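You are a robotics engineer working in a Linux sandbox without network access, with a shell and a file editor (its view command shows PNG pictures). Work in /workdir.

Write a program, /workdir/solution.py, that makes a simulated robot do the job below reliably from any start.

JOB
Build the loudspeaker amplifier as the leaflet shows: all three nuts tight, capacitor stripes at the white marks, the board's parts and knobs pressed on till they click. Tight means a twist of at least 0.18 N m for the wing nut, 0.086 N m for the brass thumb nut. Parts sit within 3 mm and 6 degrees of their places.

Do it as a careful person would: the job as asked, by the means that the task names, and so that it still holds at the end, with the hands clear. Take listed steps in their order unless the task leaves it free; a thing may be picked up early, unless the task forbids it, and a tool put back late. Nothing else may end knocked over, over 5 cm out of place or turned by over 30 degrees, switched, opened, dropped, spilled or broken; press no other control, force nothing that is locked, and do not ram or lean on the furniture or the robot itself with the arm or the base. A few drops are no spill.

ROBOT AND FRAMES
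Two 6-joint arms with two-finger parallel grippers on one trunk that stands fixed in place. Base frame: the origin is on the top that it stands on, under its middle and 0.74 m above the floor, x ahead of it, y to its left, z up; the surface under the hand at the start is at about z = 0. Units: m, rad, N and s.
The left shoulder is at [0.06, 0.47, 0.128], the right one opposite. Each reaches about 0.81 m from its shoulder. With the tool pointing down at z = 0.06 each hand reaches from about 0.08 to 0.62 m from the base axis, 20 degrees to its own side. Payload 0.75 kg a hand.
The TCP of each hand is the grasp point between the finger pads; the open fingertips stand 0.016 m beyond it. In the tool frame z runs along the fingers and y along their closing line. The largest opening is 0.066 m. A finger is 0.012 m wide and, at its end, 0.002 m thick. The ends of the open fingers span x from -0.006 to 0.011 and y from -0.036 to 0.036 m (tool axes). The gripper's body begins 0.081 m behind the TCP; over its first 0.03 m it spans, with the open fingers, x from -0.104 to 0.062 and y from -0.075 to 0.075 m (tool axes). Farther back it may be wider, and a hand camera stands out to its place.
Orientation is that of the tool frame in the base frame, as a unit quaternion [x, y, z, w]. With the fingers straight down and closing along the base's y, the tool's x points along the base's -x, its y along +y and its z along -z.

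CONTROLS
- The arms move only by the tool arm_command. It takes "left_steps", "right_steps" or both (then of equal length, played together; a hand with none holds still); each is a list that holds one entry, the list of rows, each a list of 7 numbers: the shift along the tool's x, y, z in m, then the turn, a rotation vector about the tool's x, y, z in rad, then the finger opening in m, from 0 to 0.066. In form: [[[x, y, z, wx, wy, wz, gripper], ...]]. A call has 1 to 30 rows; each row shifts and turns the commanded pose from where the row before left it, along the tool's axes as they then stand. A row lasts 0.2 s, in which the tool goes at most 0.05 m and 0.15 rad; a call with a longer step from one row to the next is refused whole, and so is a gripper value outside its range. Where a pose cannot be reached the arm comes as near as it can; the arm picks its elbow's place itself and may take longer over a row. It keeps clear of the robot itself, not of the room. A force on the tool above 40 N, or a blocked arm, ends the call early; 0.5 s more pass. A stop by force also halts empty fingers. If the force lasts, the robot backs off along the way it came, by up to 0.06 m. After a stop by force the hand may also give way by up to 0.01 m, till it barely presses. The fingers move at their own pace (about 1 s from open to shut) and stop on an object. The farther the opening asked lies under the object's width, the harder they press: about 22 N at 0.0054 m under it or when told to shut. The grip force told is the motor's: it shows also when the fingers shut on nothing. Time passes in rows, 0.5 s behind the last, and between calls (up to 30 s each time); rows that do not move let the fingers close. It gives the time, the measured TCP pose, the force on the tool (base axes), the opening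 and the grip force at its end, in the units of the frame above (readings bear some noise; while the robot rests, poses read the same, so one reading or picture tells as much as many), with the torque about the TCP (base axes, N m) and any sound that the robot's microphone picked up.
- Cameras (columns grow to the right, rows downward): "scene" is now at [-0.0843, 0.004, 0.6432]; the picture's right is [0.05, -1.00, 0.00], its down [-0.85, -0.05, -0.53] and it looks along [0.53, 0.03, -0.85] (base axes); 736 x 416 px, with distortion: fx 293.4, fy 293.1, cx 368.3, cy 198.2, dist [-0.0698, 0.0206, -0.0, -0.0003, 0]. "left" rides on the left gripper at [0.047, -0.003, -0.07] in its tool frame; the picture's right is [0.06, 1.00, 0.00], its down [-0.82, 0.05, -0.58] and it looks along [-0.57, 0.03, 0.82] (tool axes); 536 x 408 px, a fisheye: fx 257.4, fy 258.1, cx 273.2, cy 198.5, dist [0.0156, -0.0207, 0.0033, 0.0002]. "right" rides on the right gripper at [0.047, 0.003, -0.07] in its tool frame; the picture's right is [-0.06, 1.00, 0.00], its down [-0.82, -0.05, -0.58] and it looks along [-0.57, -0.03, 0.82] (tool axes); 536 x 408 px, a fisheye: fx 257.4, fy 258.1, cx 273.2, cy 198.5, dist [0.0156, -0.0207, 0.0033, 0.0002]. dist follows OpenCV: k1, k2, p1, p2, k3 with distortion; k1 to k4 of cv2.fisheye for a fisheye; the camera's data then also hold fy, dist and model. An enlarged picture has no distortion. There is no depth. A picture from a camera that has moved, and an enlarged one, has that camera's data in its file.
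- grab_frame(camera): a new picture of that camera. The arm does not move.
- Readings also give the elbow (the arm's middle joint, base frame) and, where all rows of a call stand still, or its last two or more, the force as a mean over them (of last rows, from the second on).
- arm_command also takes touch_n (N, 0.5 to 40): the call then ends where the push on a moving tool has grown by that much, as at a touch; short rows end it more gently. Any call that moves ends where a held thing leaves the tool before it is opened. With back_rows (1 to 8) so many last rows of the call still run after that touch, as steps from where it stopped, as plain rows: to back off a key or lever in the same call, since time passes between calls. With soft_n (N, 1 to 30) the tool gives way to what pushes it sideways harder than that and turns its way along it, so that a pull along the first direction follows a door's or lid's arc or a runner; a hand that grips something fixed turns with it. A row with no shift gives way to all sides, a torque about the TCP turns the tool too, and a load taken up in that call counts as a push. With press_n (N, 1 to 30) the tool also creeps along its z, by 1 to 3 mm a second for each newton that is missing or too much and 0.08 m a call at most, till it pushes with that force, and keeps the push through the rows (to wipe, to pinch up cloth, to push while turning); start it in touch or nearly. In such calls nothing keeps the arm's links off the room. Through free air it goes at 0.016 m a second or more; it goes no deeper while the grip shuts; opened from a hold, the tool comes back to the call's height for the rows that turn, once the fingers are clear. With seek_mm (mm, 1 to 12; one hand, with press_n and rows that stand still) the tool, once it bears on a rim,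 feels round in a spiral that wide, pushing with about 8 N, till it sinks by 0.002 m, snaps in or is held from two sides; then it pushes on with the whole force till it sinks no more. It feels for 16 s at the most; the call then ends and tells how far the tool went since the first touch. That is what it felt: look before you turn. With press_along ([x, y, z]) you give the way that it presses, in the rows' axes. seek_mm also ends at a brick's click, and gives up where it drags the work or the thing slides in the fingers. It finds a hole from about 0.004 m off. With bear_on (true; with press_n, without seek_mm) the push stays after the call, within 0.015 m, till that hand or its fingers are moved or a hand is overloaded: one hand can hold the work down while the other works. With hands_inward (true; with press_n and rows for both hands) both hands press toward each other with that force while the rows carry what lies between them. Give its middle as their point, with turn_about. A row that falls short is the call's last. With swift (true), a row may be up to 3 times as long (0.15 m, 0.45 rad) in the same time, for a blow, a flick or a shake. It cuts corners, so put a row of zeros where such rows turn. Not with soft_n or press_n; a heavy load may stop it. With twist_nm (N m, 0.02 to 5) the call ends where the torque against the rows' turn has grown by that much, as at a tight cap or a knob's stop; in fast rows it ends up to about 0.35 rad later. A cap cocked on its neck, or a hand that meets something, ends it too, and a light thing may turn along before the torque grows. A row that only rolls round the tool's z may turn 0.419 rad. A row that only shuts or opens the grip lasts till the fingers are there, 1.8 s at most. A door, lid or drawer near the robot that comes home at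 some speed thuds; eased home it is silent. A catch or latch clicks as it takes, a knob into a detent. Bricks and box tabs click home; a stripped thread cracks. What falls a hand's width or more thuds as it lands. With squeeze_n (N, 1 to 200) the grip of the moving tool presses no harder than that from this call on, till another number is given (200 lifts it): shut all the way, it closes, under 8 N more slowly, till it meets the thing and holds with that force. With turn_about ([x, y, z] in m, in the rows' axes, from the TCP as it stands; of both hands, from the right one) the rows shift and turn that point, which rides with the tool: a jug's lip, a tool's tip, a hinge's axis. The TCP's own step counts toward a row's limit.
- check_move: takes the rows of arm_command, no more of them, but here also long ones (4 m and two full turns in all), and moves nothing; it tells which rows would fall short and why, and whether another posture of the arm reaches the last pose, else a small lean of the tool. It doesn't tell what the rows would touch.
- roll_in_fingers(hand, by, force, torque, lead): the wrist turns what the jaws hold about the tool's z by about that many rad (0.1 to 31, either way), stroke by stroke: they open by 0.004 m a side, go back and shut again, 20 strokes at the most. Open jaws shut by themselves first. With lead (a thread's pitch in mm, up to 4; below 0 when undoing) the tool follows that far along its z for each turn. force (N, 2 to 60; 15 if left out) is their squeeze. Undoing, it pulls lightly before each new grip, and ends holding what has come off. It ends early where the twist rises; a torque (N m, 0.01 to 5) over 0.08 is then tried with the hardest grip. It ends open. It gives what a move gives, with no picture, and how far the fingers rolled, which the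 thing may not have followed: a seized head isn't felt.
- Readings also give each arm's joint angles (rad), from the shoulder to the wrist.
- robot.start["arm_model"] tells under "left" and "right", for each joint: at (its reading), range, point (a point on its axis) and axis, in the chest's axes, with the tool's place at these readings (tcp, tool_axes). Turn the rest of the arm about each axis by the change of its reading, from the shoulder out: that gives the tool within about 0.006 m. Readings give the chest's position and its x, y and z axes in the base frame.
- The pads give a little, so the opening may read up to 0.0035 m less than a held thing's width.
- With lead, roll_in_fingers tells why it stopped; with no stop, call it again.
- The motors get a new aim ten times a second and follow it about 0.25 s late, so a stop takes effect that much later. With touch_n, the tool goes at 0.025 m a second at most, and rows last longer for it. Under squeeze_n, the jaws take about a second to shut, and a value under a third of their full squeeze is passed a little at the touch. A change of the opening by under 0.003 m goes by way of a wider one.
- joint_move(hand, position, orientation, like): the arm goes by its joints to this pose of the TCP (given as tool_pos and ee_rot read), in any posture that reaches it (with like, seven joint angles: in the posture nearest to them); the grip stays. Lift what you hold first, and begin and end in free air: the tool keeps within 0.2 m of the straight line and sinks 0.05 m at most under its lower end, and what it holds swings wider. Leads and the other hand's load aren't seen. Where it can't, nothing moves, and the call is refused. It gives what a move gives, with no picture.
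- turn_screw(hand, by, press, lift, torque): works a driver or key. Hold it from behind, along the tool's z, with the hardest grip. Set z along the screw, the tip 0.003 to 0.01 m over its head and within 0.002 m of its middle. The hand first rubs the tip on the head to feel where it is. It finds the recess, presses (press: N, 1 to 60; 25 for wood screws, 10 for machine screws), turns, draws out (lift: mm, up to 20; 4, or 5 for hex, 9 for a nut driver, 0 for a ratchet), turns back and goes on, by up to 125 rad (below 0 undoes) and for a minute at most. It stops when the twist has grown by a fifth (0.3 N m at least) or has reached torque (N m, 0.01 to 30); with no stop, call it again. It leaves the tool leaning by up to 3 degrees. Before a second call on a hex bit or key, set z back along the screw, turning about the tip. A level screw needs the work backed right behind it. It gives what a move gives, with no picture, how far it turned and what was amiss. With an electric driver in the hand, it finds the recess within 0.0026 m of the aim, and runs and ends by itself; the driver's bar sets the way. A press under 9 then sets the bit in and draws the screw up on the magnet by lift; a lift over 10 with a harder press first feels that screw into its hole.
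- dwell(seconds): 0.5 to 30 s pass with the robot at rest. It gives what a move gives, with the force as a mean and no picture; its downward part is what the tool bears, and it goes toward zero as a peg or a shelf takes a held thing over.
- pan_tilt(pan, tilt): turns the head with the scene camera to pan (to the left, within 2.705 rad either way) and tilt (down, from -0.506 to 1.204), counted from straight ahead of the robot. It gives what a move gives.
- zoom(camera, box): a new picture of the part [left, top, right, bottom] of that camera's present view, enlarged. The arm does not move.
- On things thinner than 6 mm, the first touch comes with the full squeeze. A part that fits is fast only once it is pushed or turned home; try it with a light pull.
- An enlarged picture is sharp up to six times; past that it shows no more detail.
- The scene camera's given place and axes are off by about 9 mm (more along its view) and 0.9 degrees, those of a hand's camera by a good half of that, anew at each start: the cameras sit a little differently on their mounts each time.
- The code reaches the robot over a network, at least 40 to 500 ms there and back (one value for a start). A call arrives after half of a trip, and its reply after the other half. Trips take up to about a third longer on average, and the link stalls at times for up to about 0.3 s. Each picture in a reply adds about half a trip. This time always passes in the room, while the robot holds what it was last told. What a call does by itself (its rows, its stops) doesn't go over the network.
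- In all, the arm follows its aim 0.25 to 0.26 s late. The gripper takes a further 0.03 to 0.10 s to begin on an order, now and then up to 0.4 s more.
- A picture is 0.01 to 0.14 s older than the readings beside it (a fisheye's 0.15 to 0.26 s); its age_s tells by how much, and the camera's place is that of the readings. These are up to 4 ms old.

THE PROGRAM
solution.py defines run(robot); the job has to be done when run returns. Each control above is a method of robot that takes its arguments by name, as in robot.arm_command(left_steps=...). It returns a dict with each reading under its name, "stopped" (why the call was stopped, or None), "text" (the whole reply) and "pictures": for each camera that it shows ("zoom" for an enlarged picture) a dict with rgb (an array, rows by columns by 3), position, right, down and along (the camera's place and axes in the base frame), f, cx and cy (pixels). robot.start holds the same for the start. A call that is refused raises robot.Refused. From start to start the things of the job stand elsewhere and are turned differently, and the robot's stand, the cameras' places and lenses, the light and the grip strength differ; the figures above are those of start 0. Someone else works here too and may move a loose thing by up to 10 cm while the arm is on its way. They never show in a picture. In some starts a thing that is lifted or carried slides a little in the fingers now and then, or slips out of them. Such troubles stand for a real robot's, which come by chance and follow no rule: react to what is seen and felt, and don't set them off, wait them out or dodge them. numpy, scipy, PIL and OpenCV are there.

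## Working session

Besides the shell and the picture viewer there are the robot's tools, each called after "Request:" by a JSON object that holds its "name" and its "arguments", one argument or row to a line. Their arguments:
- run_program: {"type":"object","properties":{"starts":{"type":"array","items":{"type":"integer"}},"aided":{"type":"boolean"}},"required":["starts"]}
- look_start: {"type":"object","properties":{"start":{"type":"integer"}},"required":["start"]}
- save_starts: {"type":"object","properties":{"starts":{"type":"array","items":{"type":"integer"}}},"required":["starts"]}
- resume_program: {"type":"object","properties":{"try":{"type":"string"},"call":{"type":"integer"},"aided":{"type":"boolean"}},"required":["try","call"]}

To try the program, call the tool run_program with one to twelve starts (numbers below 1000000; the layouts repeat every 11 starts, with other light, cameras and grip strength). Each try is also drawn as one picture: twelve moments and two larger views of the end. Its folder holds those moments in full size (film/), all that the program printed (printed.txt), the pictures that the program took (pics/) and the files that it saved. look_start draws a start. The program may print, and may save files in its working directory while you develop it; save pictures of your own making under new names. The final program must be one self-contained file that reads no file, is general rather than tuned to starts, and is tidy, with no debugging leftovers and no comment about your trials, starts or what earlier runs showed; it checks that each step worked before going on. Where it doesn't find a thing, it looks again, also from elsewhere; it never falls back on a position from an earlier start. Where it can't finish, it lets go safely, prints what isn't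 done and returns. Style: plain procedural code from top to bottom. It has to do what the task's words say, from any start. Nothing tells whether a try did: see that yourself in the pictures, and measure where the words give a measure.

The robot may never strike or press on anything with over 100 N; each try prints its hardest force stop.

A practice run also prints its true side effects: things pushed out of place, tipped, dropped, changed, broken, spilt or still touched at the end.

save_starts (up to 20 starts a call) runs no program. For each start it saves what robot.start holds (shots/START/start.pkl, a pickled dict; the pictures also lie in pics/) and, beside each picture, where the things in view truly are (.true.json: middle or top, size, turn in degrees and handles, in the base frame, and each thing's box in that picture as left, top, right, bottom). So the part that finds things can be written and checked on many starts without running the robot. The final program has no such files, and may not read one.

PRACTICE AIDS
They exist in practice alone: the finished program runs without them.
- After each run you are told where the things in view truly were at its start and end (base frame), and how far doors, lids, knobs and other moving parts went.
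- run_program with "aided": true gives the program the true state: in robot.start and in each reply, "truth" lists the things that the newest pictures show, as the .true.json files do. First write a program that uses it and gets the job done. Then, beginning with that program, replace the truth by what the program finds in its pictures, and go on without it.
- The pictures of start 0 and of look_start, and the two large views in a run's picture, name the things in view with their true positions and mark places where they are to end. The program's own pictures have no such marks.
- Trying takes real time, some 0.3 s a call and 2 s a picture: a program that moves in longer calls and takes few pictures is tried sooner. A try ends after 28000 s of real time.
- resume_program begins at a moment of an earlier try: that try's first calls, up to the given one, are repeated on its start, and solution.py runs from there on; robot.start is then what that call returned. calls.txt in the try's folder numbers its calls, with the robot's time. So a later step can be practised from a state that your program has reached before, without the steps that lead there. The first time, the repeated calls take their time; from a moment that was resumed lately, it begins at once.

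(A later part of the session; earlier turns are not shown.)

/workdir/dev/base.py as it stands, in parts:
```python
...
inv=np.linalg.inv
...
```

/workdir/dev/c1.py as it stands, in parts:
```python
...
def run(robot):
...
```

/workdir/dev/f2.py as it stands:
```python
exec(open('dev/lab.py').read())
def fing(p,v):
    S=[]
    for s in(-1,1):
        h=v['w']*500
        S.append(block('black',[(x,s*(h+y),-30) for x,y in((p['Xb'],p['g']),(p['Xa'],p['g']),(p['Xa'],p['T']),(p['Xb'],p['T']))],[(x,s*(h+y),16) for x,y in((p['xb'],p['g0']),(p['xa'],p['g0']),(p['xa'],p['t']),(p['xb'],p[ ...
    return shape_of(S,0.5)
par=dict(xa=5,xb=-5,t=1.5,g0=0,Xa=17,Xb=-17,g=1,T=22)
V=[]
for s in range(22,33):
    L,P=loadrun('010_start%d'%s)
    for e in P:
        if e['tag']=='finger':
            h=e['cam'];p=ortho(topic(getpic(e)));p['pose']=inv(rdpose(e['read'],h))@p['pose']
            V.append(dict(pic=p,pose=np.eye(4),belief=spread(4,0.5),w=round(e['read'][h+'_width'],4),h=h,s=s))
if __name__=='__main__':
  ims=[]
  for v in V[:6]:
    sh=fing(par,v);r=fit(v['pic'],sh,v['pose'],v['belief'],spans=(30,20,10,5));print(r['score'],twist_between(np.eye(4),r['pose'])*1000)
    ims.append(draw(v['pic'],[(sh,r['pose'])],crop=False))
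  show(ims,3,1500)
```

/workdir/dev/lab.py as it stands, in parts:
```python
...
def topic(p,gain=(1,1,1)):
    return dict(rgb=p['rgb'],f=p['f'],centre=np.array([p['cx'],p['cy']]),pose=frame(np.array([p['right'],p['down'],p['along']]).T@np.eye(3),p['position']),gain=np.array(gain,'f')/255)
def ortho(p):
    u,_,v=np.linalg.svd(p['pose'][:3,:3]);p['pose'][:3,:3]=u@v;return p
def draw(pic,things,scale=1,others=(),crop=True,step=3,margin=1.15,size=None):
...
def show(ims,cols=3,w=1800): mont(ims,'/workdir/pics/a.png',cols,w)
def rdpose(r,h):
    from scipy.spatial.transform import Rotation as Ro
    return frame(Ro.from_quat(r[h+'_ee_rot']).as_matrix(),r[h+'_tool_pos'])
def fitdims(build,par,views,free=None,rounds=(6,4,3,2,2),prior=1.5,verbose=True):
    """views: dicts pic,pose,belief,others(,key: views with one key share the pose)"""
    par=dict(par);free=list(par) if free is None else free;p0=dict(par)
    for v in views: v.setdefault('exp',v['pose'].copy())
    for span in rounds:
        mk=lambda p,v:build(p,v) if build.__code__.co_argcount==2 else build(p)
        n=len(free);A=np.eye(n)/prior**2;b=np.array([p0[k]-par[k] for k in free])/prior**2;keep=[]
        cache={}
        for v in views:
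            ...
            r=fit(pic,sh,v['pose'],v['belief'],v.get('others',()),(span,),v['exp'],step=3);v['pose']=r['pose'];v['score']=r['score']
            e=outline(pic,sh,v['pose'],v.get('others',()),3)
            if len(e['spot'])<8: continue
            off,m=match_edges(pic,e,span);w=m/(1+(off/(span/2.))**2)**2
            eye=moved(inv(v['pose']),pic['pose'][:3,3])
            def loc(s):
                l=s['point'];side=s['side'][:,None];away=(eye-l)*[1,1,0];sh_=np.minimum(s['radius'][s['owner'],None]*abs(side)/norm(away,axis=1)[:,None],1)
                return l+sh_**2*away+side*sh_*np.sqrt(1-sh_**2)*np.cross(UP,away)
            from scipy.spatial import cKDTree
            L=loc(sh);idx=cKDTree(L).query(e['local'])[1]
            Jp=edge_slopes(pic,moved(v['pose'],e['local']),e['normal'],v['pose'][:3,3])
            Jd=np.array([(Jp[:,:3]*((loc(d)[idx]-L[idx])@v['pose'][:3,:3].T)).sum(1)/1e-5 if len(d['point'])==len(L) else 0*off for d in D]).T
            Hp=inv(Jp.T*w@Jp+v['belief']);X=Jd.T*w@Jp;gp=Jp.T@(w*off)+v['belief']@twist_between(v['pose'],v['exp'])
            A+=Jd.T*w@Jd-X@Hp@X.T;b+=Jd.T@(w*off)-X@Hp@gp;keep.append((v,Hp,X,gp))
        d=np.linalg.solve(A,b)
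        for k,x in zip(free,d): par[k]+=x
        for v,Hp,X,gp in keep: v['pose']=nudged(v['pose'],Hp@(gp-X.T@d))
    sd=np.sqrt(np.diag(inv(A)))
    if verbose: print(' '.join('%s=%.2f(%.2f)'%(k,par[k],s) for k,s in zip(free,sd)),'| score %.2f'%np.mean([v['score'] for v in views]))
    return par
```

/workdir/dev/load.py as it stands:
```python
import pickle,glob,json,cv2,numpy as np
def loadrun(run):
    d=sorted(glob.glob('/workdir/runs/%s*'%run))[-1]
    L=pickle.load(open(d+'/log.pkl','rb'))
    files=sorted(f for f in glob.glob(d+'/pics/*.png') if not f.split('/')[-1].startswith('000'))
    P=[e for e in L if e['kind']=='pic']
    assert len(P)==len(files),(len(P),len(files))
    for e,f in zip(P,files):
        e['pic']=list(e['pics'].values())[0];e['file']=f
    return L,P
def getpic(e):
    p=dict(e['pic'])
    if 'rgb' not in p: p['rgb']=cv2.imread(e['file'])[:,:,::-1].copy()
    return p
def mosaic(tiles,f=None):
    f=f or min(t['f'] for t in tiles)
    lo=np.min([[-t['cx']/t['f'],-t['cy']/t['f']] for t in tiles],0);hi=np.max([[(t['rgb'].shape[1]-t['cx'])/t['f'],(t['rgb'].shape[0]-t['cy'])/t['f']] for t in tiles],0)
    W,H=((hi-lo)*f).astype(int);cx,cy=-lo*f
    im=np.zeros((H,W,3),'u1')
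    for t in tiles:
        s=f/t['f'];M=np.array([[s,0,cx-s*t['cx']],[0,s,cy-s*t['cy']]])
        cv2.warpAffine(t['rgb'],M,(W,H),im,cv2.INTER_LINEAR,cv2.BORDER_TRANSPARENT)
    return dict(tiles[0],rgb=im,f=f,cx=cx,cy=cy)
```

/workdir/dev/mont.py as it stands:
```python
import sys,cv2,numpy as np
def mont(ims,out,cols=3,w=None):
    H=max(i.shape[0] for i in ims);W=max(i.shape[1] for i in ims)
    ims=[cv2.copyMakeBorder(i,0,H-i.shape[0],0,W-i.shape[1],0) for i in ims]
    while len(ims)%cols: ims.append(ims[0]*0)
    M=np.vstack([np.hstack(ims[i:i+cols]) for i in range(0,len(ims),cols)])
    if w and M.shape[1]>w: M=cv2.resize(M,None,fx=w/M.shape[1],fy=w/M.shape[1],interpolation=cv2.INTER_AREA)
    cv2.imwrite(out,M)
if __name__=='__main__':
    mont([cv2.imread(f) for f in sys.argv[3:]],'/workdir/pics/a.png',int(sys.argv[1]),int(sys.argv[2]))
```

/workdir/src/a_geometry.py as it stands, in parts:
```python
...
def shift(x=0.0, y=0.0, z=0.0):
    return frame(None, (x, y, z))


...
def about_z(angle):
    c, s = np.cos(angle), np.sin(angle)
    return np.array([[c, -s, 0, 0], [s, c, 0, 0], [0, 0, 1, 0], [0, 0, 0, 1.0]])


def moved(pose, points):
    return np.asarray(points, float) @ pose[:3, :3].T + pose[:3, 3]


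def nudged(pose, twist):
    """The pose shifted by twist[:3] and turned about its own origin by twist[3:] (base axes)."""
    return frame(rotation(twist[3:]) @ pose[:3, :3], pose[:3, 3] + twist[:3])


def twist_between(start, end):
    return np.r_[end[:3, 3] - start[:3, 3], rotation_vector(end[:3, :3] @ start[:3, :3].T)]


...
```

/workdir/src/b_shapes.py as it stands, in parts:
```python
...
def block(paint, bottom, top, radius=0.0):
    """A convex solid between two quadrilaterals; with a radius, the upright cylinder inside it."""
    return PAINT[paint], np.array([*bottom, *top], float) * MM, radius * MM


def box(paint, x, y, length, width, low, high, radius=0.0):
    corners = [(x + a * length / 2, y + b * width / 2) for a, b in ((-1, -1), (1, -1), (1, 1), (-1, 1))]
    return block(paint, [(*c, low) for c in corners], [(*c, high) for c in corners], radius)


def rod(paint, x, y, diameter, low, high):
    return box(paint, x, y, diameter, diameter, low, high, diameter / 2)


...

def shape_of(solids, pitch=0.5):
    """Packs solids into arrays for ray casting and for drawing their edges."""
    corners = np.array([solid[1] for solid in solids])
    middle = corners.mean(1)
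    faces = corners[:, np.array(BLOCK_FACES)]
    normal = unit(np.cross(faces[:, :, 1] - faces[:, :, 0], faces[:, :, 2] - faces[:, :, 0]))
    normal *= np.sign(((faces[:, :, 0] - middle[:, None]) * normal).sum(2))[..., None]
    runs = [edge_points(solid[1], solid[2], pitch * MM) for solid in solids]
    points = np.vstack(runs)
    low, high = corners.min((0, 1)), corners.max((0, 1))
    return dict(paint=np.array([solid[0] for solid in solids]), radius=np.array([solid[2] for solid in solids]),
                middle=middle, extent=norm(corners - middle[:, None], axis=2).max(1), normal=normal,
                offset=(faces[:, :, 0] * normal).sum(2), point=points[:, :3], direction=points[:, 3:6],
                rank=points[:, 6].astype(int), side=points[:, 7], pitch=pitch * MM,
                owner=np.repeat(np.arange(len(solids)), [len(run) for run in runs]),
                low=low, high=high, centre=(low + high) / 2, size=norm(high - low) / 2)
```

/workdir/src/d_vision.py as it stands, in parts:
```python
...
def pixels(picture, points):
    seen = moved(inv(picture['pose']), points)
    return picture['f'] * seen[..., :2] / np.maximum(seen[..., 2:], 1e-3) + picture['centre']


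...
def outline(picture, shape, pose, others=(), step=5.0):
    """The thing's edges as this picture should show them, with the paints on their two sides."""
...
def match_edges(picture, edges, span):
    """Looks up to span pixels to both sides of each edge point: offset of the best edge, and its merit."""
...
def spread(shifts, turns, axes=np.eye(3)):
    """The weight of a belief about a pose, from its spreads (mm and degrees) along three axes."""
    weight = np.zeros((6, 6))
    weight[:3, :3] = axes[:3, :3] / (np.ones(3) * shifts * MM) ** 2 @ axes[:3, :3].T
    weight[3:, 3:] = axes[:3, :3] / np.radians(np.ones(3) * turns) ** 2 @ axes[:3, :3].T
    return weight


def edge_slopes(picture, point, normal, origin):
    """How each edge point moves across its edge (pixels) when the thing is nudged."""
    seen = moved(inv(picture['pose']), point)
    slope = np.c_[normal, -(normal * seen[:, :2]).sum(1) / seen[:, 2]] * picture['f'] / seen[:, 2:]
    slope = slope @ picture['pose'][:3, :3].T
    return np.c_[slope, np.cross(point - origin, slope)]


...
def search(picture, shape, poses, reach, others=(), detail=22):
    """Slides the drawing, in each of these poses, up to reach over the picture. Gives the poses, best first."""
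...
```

View /workdir/pics/a.png

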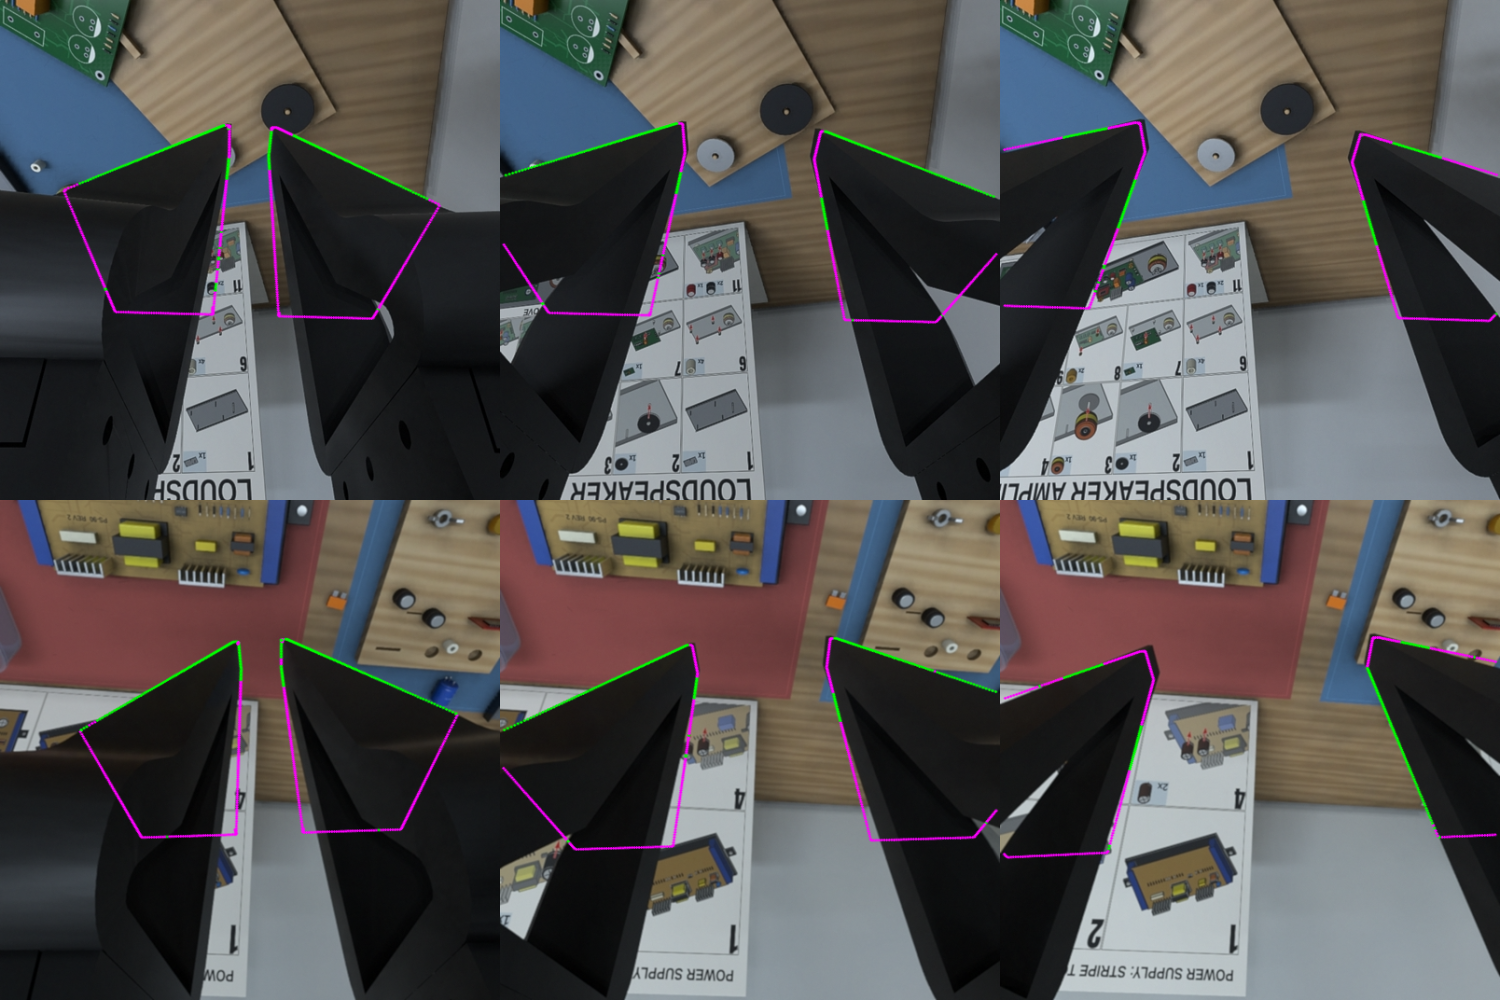

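```bash
cd /workdir && python3 - <<'E'
s=open('dev/lab.py').read()
s=s[:s.index('def fitdims')]+'''
from scipy.spatial import cKDTree
def fitdims(build,par,views,free=None,rounds=(6,4,3,2,2),prior=1.5,verbose=True,step=3):
    """views: dicts pic,pose,belief,others,w,key (views with one key share the pose)"""
    par=dict(par);free=list(par) if free is None else free;p0=dict(par);n=len(free);G={}
    for i,v in enumerate(views): v.setdefault('exp',v['pose'].copy());G.setdefault(v.get('key',i),[]).append(v)
    mk=lambda p,v:build(p,v) if build.__code__.co_argcount==2 else build(p)
    for span in rounds:
        cache={};data=[]
        for g in G.values():
            rows=[]
            for v in g:
                ck=v.get('w')
                if ck not in cache: cache[ck]=mk(par,v),[mk(dict(par,**{k:par[k]+1e-5}),v) for k in free]
                sh,D=cache[ck];pic=v['pic']
                e=outline(pic,sh,v['pose'],v.get('others',()),step);v['score']=0
                if len(e['spot'])<8: continue
                off,m=match_edges(pic,e,span);v['score']=np.mean(m/(1+(off/1.2)**4))
                eye=moved(inv(v['pose']),pic['pose'][:3,3])
                def loc(s):
                    l=s['point'];side=s['side'][:,None];away=(eye-l)*[1,1,0];sh_=np.minimum(s['radius'][s['owner'],None]*abs(side)/norm(away,axis=1)[:,None],1)
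                    return l+sh_**2*away+side*sh_*np.sqrt(1-sh_**2)*np.cross(UP,away)
                L=loc(sh);idx=cKDTree(L).query(e['local'])[1]
                Jp=edge_slopes(pic,moved(v['pose'],e['local']),e['normal'],v['pose'][:3,3])
                Jd=np.array([(Jp[:,:3]*((loc(d)[idx]-L[idx])@v['pose'][:3,:3].T)).sum(1)/1e-5 if len(d['point'])==len(L) else 0*off for d in D]).reshape(n,len(off)).T
                rows.append(np.c_[Jp,Jd,off,m])
            if rows: data.append([g,np.vstack(rows),np.zeros(6)])
        d=np.zeros(n)
        for sc in(span,span/2,span/3,span/4):
            A=np.eye(n)/prior**2;b=np.array([p0[k]-par[k] for k in free])/prior**2;keep=[]
            for g,R,x in data:
                v=g[0];Jp,Jd,off,m=R[:,:6],R[:,6:-2],R[:,-2],R[:,-1];w=m/(1+((off-Jp@x-Jd@d)/sc)**2)**2
                Hp=inv(Jp.T*w@Jp+v['belief']);X=Jd.T*w@Jp;gp=Jp.T@(w*off)+v['belief']@twist_between(v['pose'],v['exp'])
                A+=Jd.T*w@Jd-X@Hp@X.T;b+=Jd.T@(w*off)-X@Hp@gp;keep.append((Hp,X,gp))
            d=np.linalg.solve(A,b)
            for dat,(Hp,X,gp) in zip(data,keep): dat[2]=Hp@(gp-X.T@d)
        for k,x in zip(free,d): par[k]+=x
        for g,R,x in data:
            for v in g: v['pose']=nudged(v['pose'],x)
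    sd=np.sqrt(np.diag(inv(A)))
    if verbose: print(' '.join('%s=%.2f(%.2f)'%(k,par[k],s) for k,s in zip(free,sd)),'| score %.2f'%np.mean([v['score'] for v in views]))
    return par
'''
open('dev/lab.py','w').write(s)
E
cat > dev/f3.py <<'E'
__name__='x';exec(open('dev/f2.py').read())
for v in V:
    v['key']=(v['s'],v['h']);h=v['w']*500
    v['others']=[(shape_of([box('black',0,s*(h+24),54,56,-85,-22) for s in(-1,1)],50),np.eye(4))]
par=fitdims(fing,par,V,[],rounds=(30,20),step=6)
par=fitdims(fing,par,V,rounds=(12,8,6,4,3,2,2),prior=4,step=5)
for h in('left','right'):
    X=np.array([twist_between(np.eye(4),v['pose']) for v in V[::3] if v['h']==h])*([1000]*3+[57.3]*3);print(h,X.mean(0),X.std(0))
print(np.round([v['score'] for v in V],2))
show([draw(v['pic'],[(fing(par,v),v['pose'])],others=v['others'],crop=False)[80:400] for v in V[:6]],3,1600)
E
python3 dev/f3.py
```

```text
 | score 0.40
xa=7.95(0.79) xb=-1.97(0.79) t=1.20(0.12) g0=-0.10(0.03) Xa=16.81(0.87) Xb=-18.52(0.84) g=4.46(0.14) T=22.43(1.28) | score 0.80
left [-0.479  0.27   2.879 -0.08  -0.038  0.035] [2.662 3.172 2.069 0.152 0.132 0.21 ]
right [ 0.881  1.04   0.123 -0.144  0.053 -0.056] [2.483 3.634 4.601 0.262 0.203 0.323]
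[0.   0.95 0.98 0.88 0.93 0.98 0.54 0.91 0.82 0.9  0.97 0.93 0.89 0.87 0.98 0.92 0.96 0.97 0.   0.96 0.97 0.85 0.95 0.9  0.   0.73 0.96 0.95 0.96 0.94 0.8  0.86 0.97
 0.   0.89 0.92 0.85 0.97 0.96 0.   0.97 0.96 0.74 0.93 0.9  0.73 0.99 0.97 0.91 0.82 0.95 0.84 0.99 0.94 0.   0.87 0.84 0.9  0.93 0.95 0.   0.97 0.97 0.   0.87 0.98]
```

View /workdir/pics/a.png

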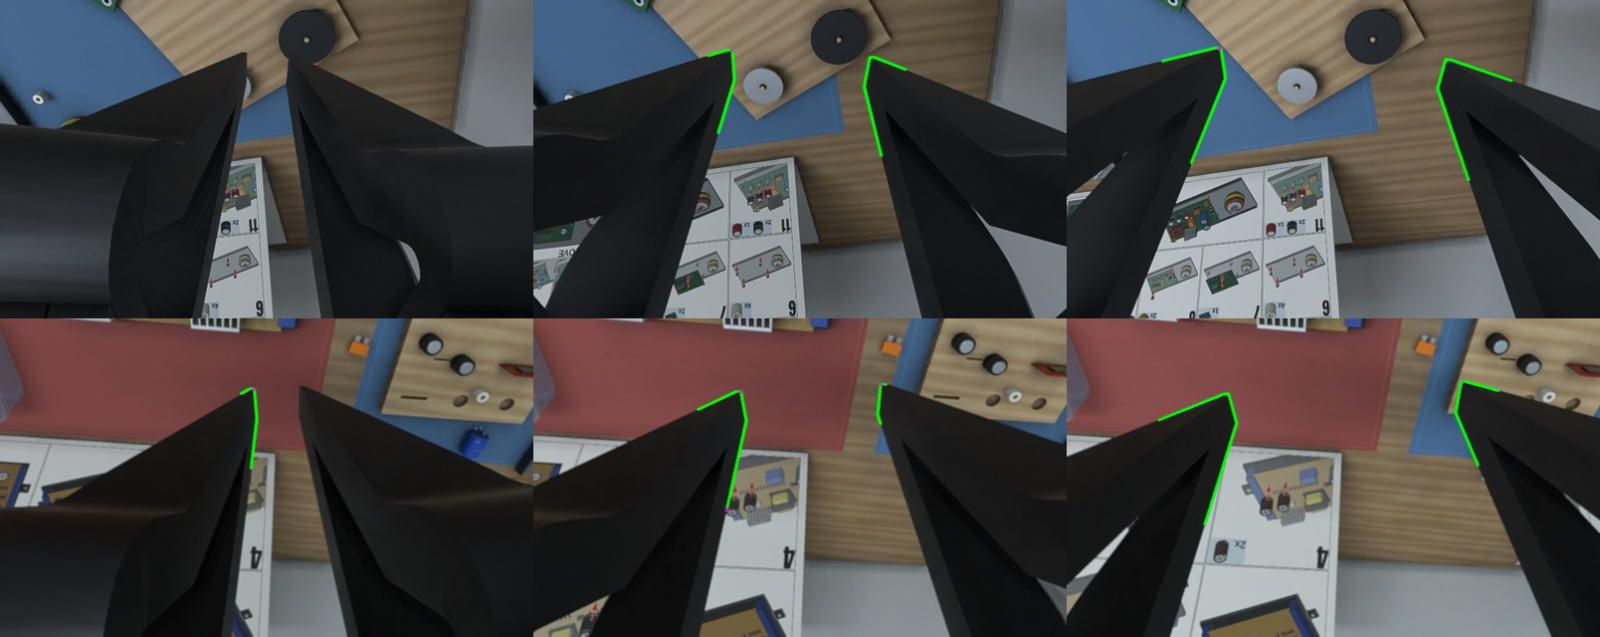

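```bash
cd /workdir && cat > dev/f3.py <<'E'
__name__='x';exec(open('dev/f2.py').read())
f0=fing
def fing(p,v):
    s=f0(p,v);k=s['point'][:,2]>-0.0203
    for n in('point','direction','rank','side','owner'): s[n]=s[n][k]
    return s
par=dict(xa=7.95,xb=-1.97,t=1.2,g0=-0.1,Xa=16.8,Xb=-18.5,g=4.46,T=22.4)
for v in V: v['key']=(v['s'],v['h'])
par=fitdims(fing,par,V,[],rounds=(30,20,10),step=6)
par=fitdims(fing,par,V,rounds=(8,6,4,3,2,2),prior=2,step=5)
for h in('left','right'):
    X=np.array([twist_between(np.eye(4),v['pose']) for v in V[::3] if v['h']==h])*([1000]*3+[57.3]*3);print(h,X.mean(0),X.std(0))
print(np.round([v['score'] for v in V],2))
pickle.dump({v['key']:inv(v['pose'])@v['pic']['pose'] for v in V},open('dev/mounts.pkl','wb'))
E
python3 dev/f3.py; python3 - <<'E'
exec(open('/workdir/dev/lab.py').read())
L,P=loadrun('010_start32')
m=ortho(topic(mosaic([getpic(e) for e in P[1:17]])))
def cut(c,h,s):
    u,v=pixels(m,np.array(c)).astype(int);return cv2.resize(m['rgb'][v-h:v+h,u-h:u+h,::-1],None,fx=s,fy=s,interpolation=cv2.INTER_CUBIC)
show([cut([0.234,0.313,0.02],280,1.6),cut([0.298,0.057,0],448,1)],2)
E
```

```text
 | score 0.91
xa=8.05(0.65) xb=-1.87(0.65) t=1.36(0.08) g0=-0.07(0.02) Xa=17.04(0.65) Xb=-18.70(0.66) g=4.61(0.04) T=21.98(0.17) | score 0.91
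left [-0.652  0.269  2.94  -0.064 -0.048  0.037] [2.655 3.188 2.078 0.137 0.181 0.213]
right [ 0.755  1.068  0.124 -0.115  0.054 -0.037] [2.481 3.608 4.522 0.344 0.28  0.373]
[0.84 0.92 0.97 0.92 0.93 0.97 0.78 0.88 0.85 0.96 0.94 0.92 0.92 0.92 0.98 0.93 0.96 0.95 0.87 0.96 0.97 0.94 0.95 0.85 0.82 0.9  0.71 0.95 0.95 0.94 0.88 0.92 0.97
 0.86 0.88 0.94 0.84 0.96 0.97 0.97 0.97 0.95 0.87 0.93 0.91 0.8  0.97 0.96 0.88 0.89 0.91 0.68 0.99 0.94 0.82 0.84 0.86 0.85 0.95 0.95 0.83 0.98 0.97 0.98 0.94 0.94]
```

View /workdir/pics/a.png

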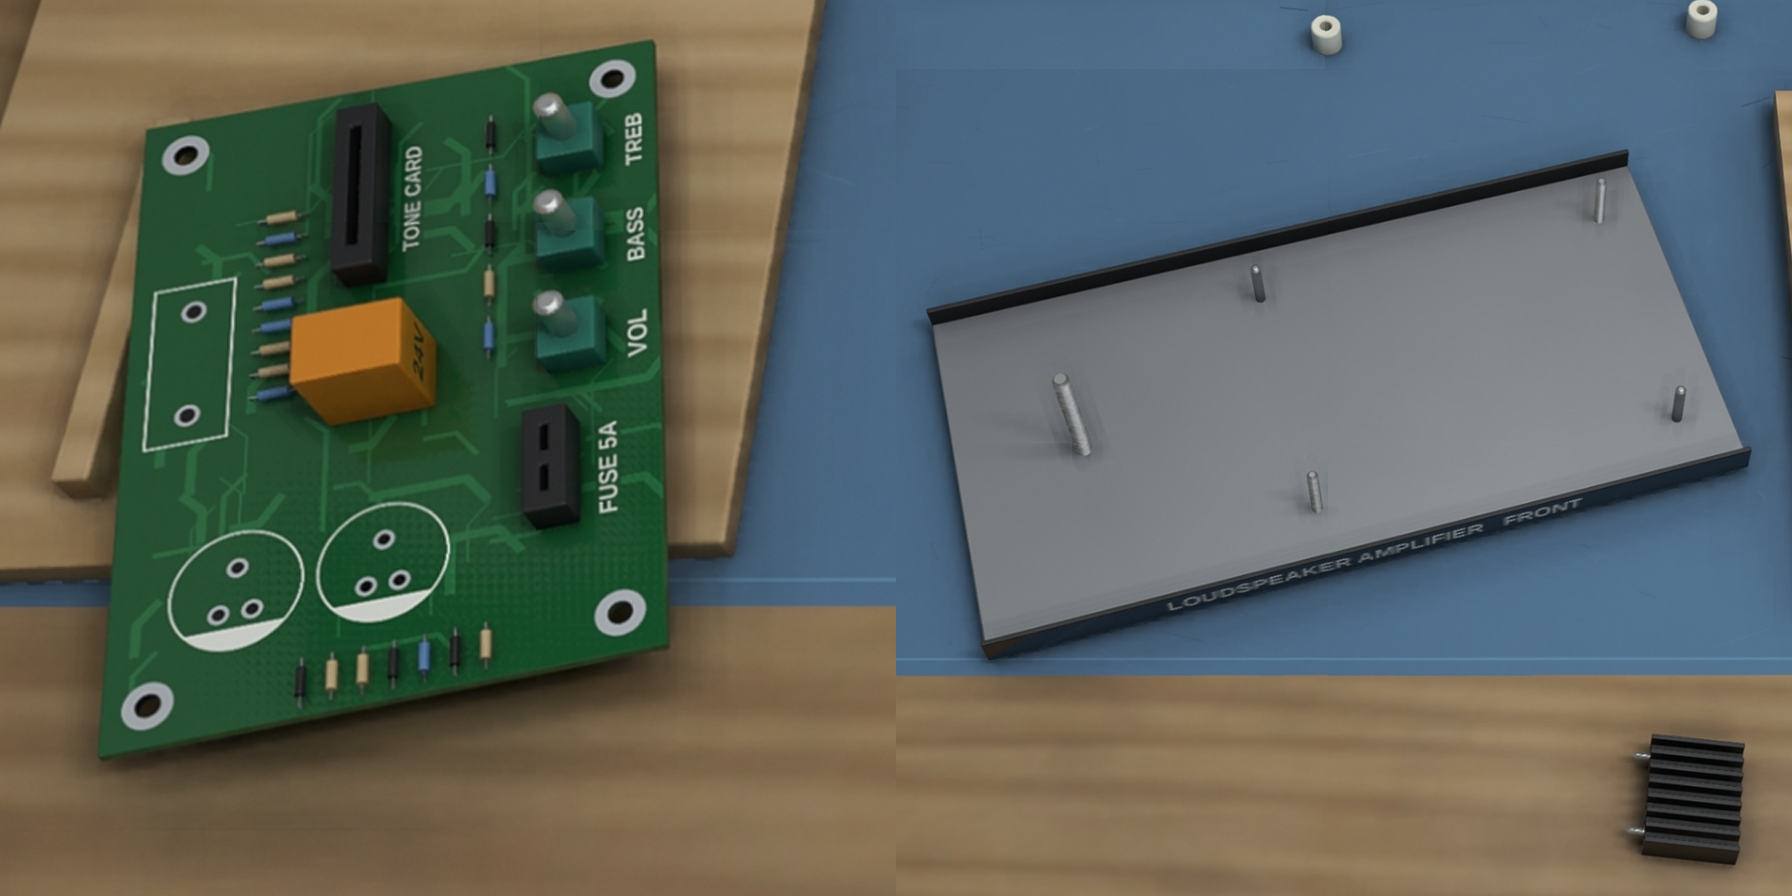

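```bash
cd /workdir
cat > dev/m1.py <<'E'
exec(open('dev/lab.py').read())
def chassis(p):
    S=[box('grey',0,0,p['L'],p['W']-2*p['lt'],0,p['t'])]+[box('black',0,s*(p['W']-p['lt'])/2,p['L'],p['lt'],0,p['lh']) for s in(-1,1)]
    S+=[rod('metal',p['bx'],0,6,p['t'],p['bh'])]+[rod('metal',p['cx']+a*66,p['cy']+b*46,4,p['t'],p['h1'] if a==b else p['h2']) for a in(-1,1) for b in(-1,1)]
    return shape_of(S,1.0)
pc=dict(L=270,W=140,lt=2,t=3,lh=14,bx=-90,bh=54,cx=50,cy=0,h1=30,h2=23)
def tpose(t,z=0): return shift(t['centre'][0],t['centre'][1],z)@about_z(np.radians(t['yaw']))
def scenes():
    for s in range(22,33):
        L,P=loadrun('010_start%d'%s);m=ortho(topic(mosaic([getpic(e) for e in P[1:17]])));yield s,m,L[-1]['truth']
if __name__=='__main__':
    V=[]
    for s,m,tr in scenes():
        T=tpose([t for t in tr if 'chassis' in t['name']][0]);sh=chassis(pc);t0=time.time()
        T2=search(m,sh,[T],0.035,detail=60)[0];t1=time.time()
        r=fit(m,sh,T2,spread(10,1),spans=(16,10,6,4,3));print(s,'%.2f'%r['score'],r['count'],twist_between(T,r['pose'])*([1000]*3+[57.3]*3),'%.2f %.2f'%(t1-t0,time.time()-t1))
        V.append(dict(pic=m,pose=r['pose'],belief=spread(10,1),exp=T))
    pc=fitdims(chassis,pc,V,['W','lt','t','lh','bx','bh','cx','cy','h1','h2'],rounds=(10,8,6,4,3,2,2),prior=3)
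    show([draw(v['pic'],[(chassis(pc),v['pose'])],size=900,step=5) for v in (V[0],V[10])],2)
E
python3 dev/m1.py
```

```text
22 0.74 900 [-4.51  -8.572  5.816 -0.217  0.382 -0.182] 0.38 0.07
23 0.61 885 [-20.018   2.009 -10.153   0.733  -0.3    -0.275] 0.17 0.08
24 0.76 901 [ 8.221  4.407 -7.877 -0.187  0.629 -0.761] 0.18 0.07
25 0.68 882 [ 1.642  7.022  0.726  0.669 -1.006  0.267] 0.18 0.08
26 0.56 893 [ 0.043  2.576 12.115 -0.428  0.365  0.885] 0.19 0.12
27 0.79 1037 [ 1.855 10.267  2.184  0.423  0.12   0.442] 0.23 0.08
28 0.78 897 [ -4.057 -13.061  -7.117  -0.227   0.605  -0.455] 0.18 0.07
29 0.58 883 [14.645  4.064  4.189  0.382 -2.058  0.463] 0.17 0.08
30 0.79 903 [ 0.08   0.592  5.886 -0.359 -0.291  0.05 ] 0.22 0.08
31 0.65 973 [ 7.339  6.417 -9.426  0.966 -1.004 -0.162] 0.19 0.08
32 0.47 885 [12.753  0.851 18.577  1.216 -3.265  0.234] 0.16 0.08
W=141.12(0.05) lt=2.28(0.02) t=5.20(0.07) lh=12.85(0.07) bx=-91.26(0.04) bh=49.05(0.21) cx=49.90(0.03) cy=0.31(0.02) h1=25.43(0.19) h2=20.53(0.18) | score 0.78
```

View /workdir/pics/a.png

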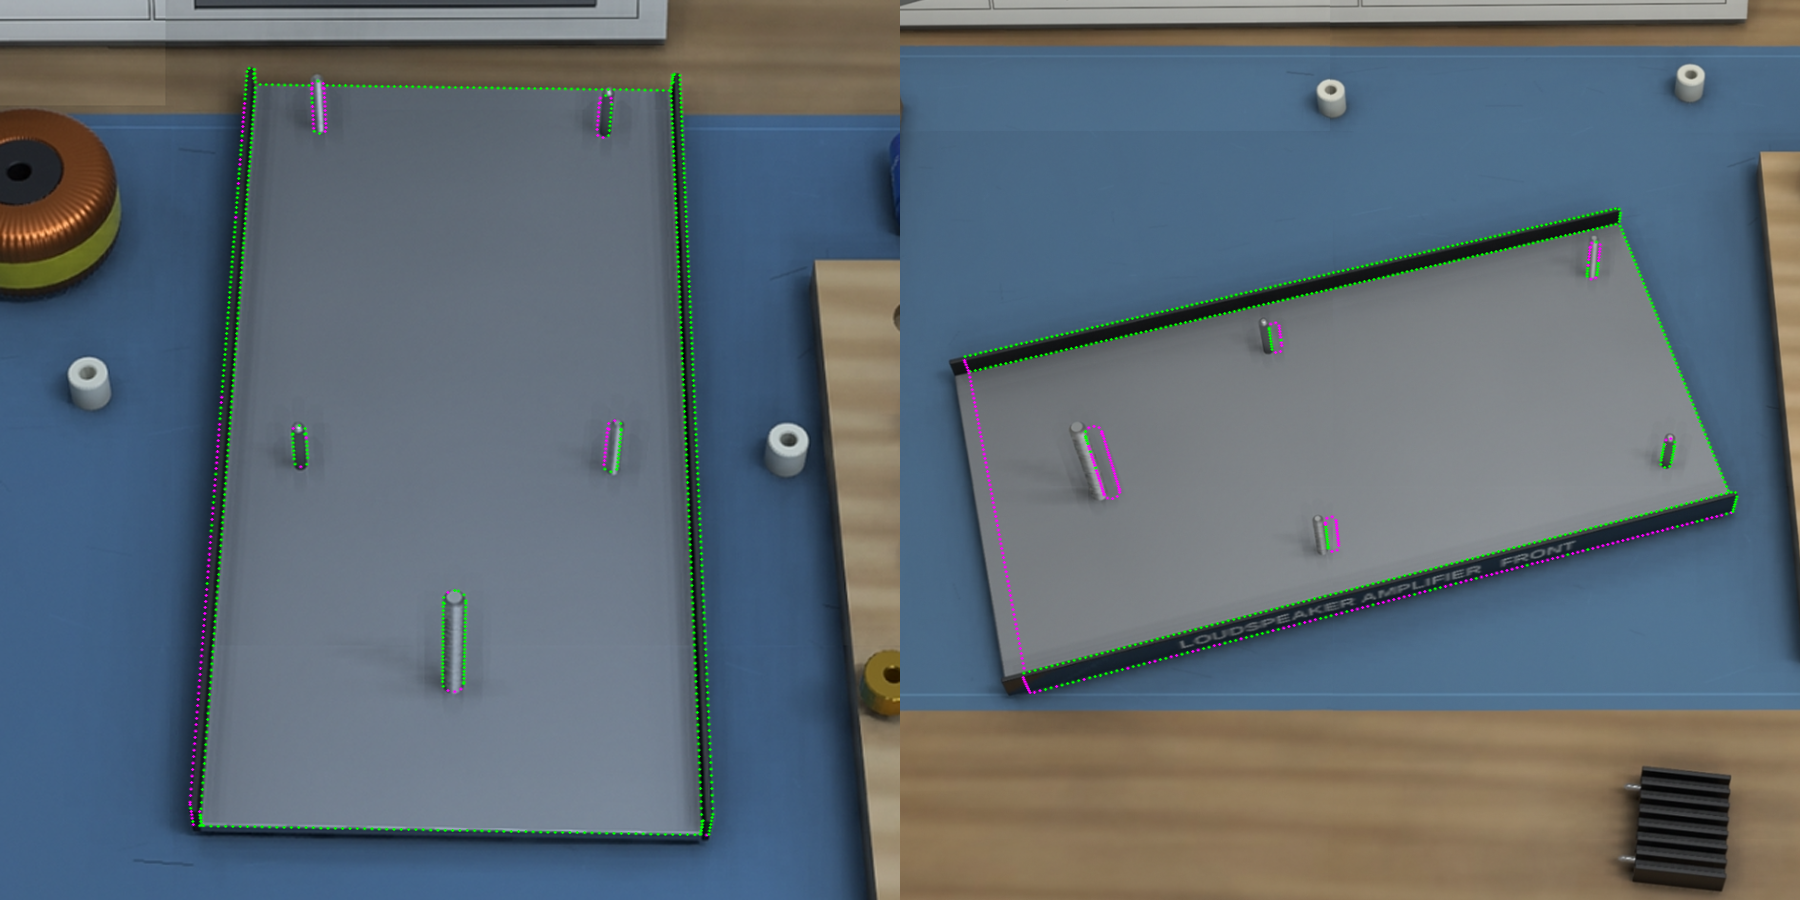

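```bash
cd /workdir && python3 - <<'E'
s=open('src/b_shapes.py').read()
s=s.replace('''def shape_of(solids, pitch=0.5):
    """Packs solids into arrays for ray casting and for drawing their edges."""''','''def shape_of(solids, pitch=0.5, edges_above=-999.0):
    """Packs solids into arrays for ray casting and for drawing their edges (only those above a height)."""''')
s=s.replace('''    points = np.vstack(runs)
''','''    runs = [run[run[:, 2] > edges_above * MM] for run in runs]
    points = np.vstack(runs)
''')
open('src/b_shapes.py','w').write(s)
E
cat > dev/m2.py <<'E'
__name__='x';exec(open('dev/m1.py').read())
def chassis(p):
    S=[box('shade',0,0,p['L'],p['W']-2*p['lt'],0,p['t']-0.05),box('grey',0,0,p['L'],p['W']-2*p['lt'],p['t']-0.05,p['t'])]+[box('black',0,s*(p['W']-p['lt'])/2,p['L'],p['lt'],0,p['lh']) for s in(-1,1)]
    S+=[rod('metal',p['bx'],0,p['bd'],p['t'],p['bh'])]+[rod('metal',p['cx']+a*66,p['cy']+b*46,p['sd'],p['t'],p['h1'] if a==b else p['h2']) for a in(-1,1) for b in(-1,1)]
    return shape_of(S,1.0,0.77)
pc=dict(L=270,W=140,lt=2,t=4,lh=12,bx=-91,bh=53,cx=50,cy=0,h1=28,h2=22,bd=6,sd=4)
def fingers(w):
    S=[]
    for s in(-1,1):
        h=w*500
        S.append(block('black',[(x,s*(h+y),-30) for x,y in((-18.7,4.6),(17,4.6),(17,22),(-18.7,22))],[(x,s*(h+y),16) for x,y in((-1.9,-.07),(8.05,-.07),(8.05,1.36),(-1.9,1.36))]))
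        S.append(block('black',[(x,s*(h+y),-70) for x,y in((-30,8),(20,8),(20,60),(-30,60))],[(x,s*(h+y),-30) for x,y in((-18.7,4.6),(17,4.6),(17,60),(-18.7,60))]))
    return shape_of(S,0.5,-20)
MO=pickle.load(open('dev/mounts.pkl','rb'))
def handviews(starts):
    for s in starts:
        L,P=loadrun('010_start%d'%s)
        for e in P:
            if e['tag']=='cal':
                h=e['cam'];p=ortho(topic(getpic(e)));T=rdpose(e['read'],h);p['pose']=T@MO[s,h]
                yield s,h,e,p,[(fingers(0.066),T)],L[-1]['truth']
def coarse(p,sh,T,oth,bel):
    c=search(p,sh,[T@about_z(a) for a in(-.09,-.045,0,.045,.09)],0.04,oth,detail=50)
    if not c: return dict(score=0,count=0,pose=T)
    return fit(p,sh,c[0],bel,oth,spans=(14,12,9,7,5,4,3,2))
if __name__=='x' and len(sys.argv)>1:
    V=[];sh=chassis(pc);sc=[]
    for s,h,e,p,oth,tr in handviews([22,24,27,30]):
        T=tpose([t for t in tr if 'chassis' in t['name']][0]);r=coarse(p,sh,T,oth,spread(15,4));sc.append(r['score'])
        if r['score']>0.5 and r['count']>120: V.append(dict(pic=p,pose=r['pose'],belief=spread(15,4),others=oth))
    print(np.round(sc,2),len(V))
    pc=fitdims(chassis,pc,V,['W','lt','t','lh','bx','bh','cx','cy','h1','h2','bd','sd'],rounds=(4,3,3,2),prior=3)
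    V=[v for v in V if v['score']>0.6];print(len(V))
    pc=fitdims(chassis,pc,V,['W','lt','t','lh','bx','bh','cx','cy','h1','h2','bd','sd'],rounds=(3,2,2,2),prior=3)
    show([draw(v['pic'],[(chassis(pc),v['pose'])],size=600,step=4,others=v['others']) for v in V[::len(V)//6][:6]],3)
E
python3 dev/m2.py go
```

```text
[0.77 0.8  0.71 0.85 0.82 0.85 0.81 0.79 0.83 0.75 0.97 0.77 0.75 0.78 0.96 0.78 0.68 0.65 0.66 0.63 0.72 0.78 0.76 0.76 0.7  0.74 0.78 0.73 0.69 0.68 0.64 0.64 0.
 0.74 0.82 0.78 0.76 0.84 0.83 0.85 0.75 0.87 0.01 0.   0.   0.01 0.94 0.02 0.76 0.76 0.68 0.76 0.76 0.75 0.75 0.72 0.82 0.79 0.75 0.73 0.78 0.8  0.75 0.73 0.58 0.75
 0.75 0.78 0.79 0.83 0.81 0.8  0.82 0.78 0.78 0.83 0.75 0.78 0.77 0.75 0.83 0.79 0.8  0.87 0.81 0.87 0.86 0.85 0.84 0.85 0.83 0.85 0.8  0.82 0.78 0.77 0.94 0.77 0.78
 0.86 0.76 0.44 0.81 0.75 0.74 0.69 0.   0.81 0.88 0.78 0.86 0.64 0.8  0.78 0.81 0.79 0.79 0.82 0.86 0.84 0.83 0.83 0.83 0.84 0.77 0.82 0.81 0.78] 109
W=136.46(0.03) lt=0.04(0.01) t=4.29(0.98) lh=12.15(0.98) bx=-89.86(0.04) bh=51.46(0.99) cx=50.13(0.03) cy=-0.01(0.02) h1=26.72(0.99) h2=23.18(0.99) bd=4.50(0.06) sd=3.24(0.03) | score 0.88
109
W=136.45(0.03) lt=0.02(0.01) t=4.15(0.98) lh=12.02(0.98) bx=-89.73(0.04) bh=51.42(0.99) cx=50.13(0.03) cy=0.02(0.02) h1=26.30(0.99) h2=23.28(0.99) bd=4.58(0.05) sd=3.25(0.03) | score 0.86
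```

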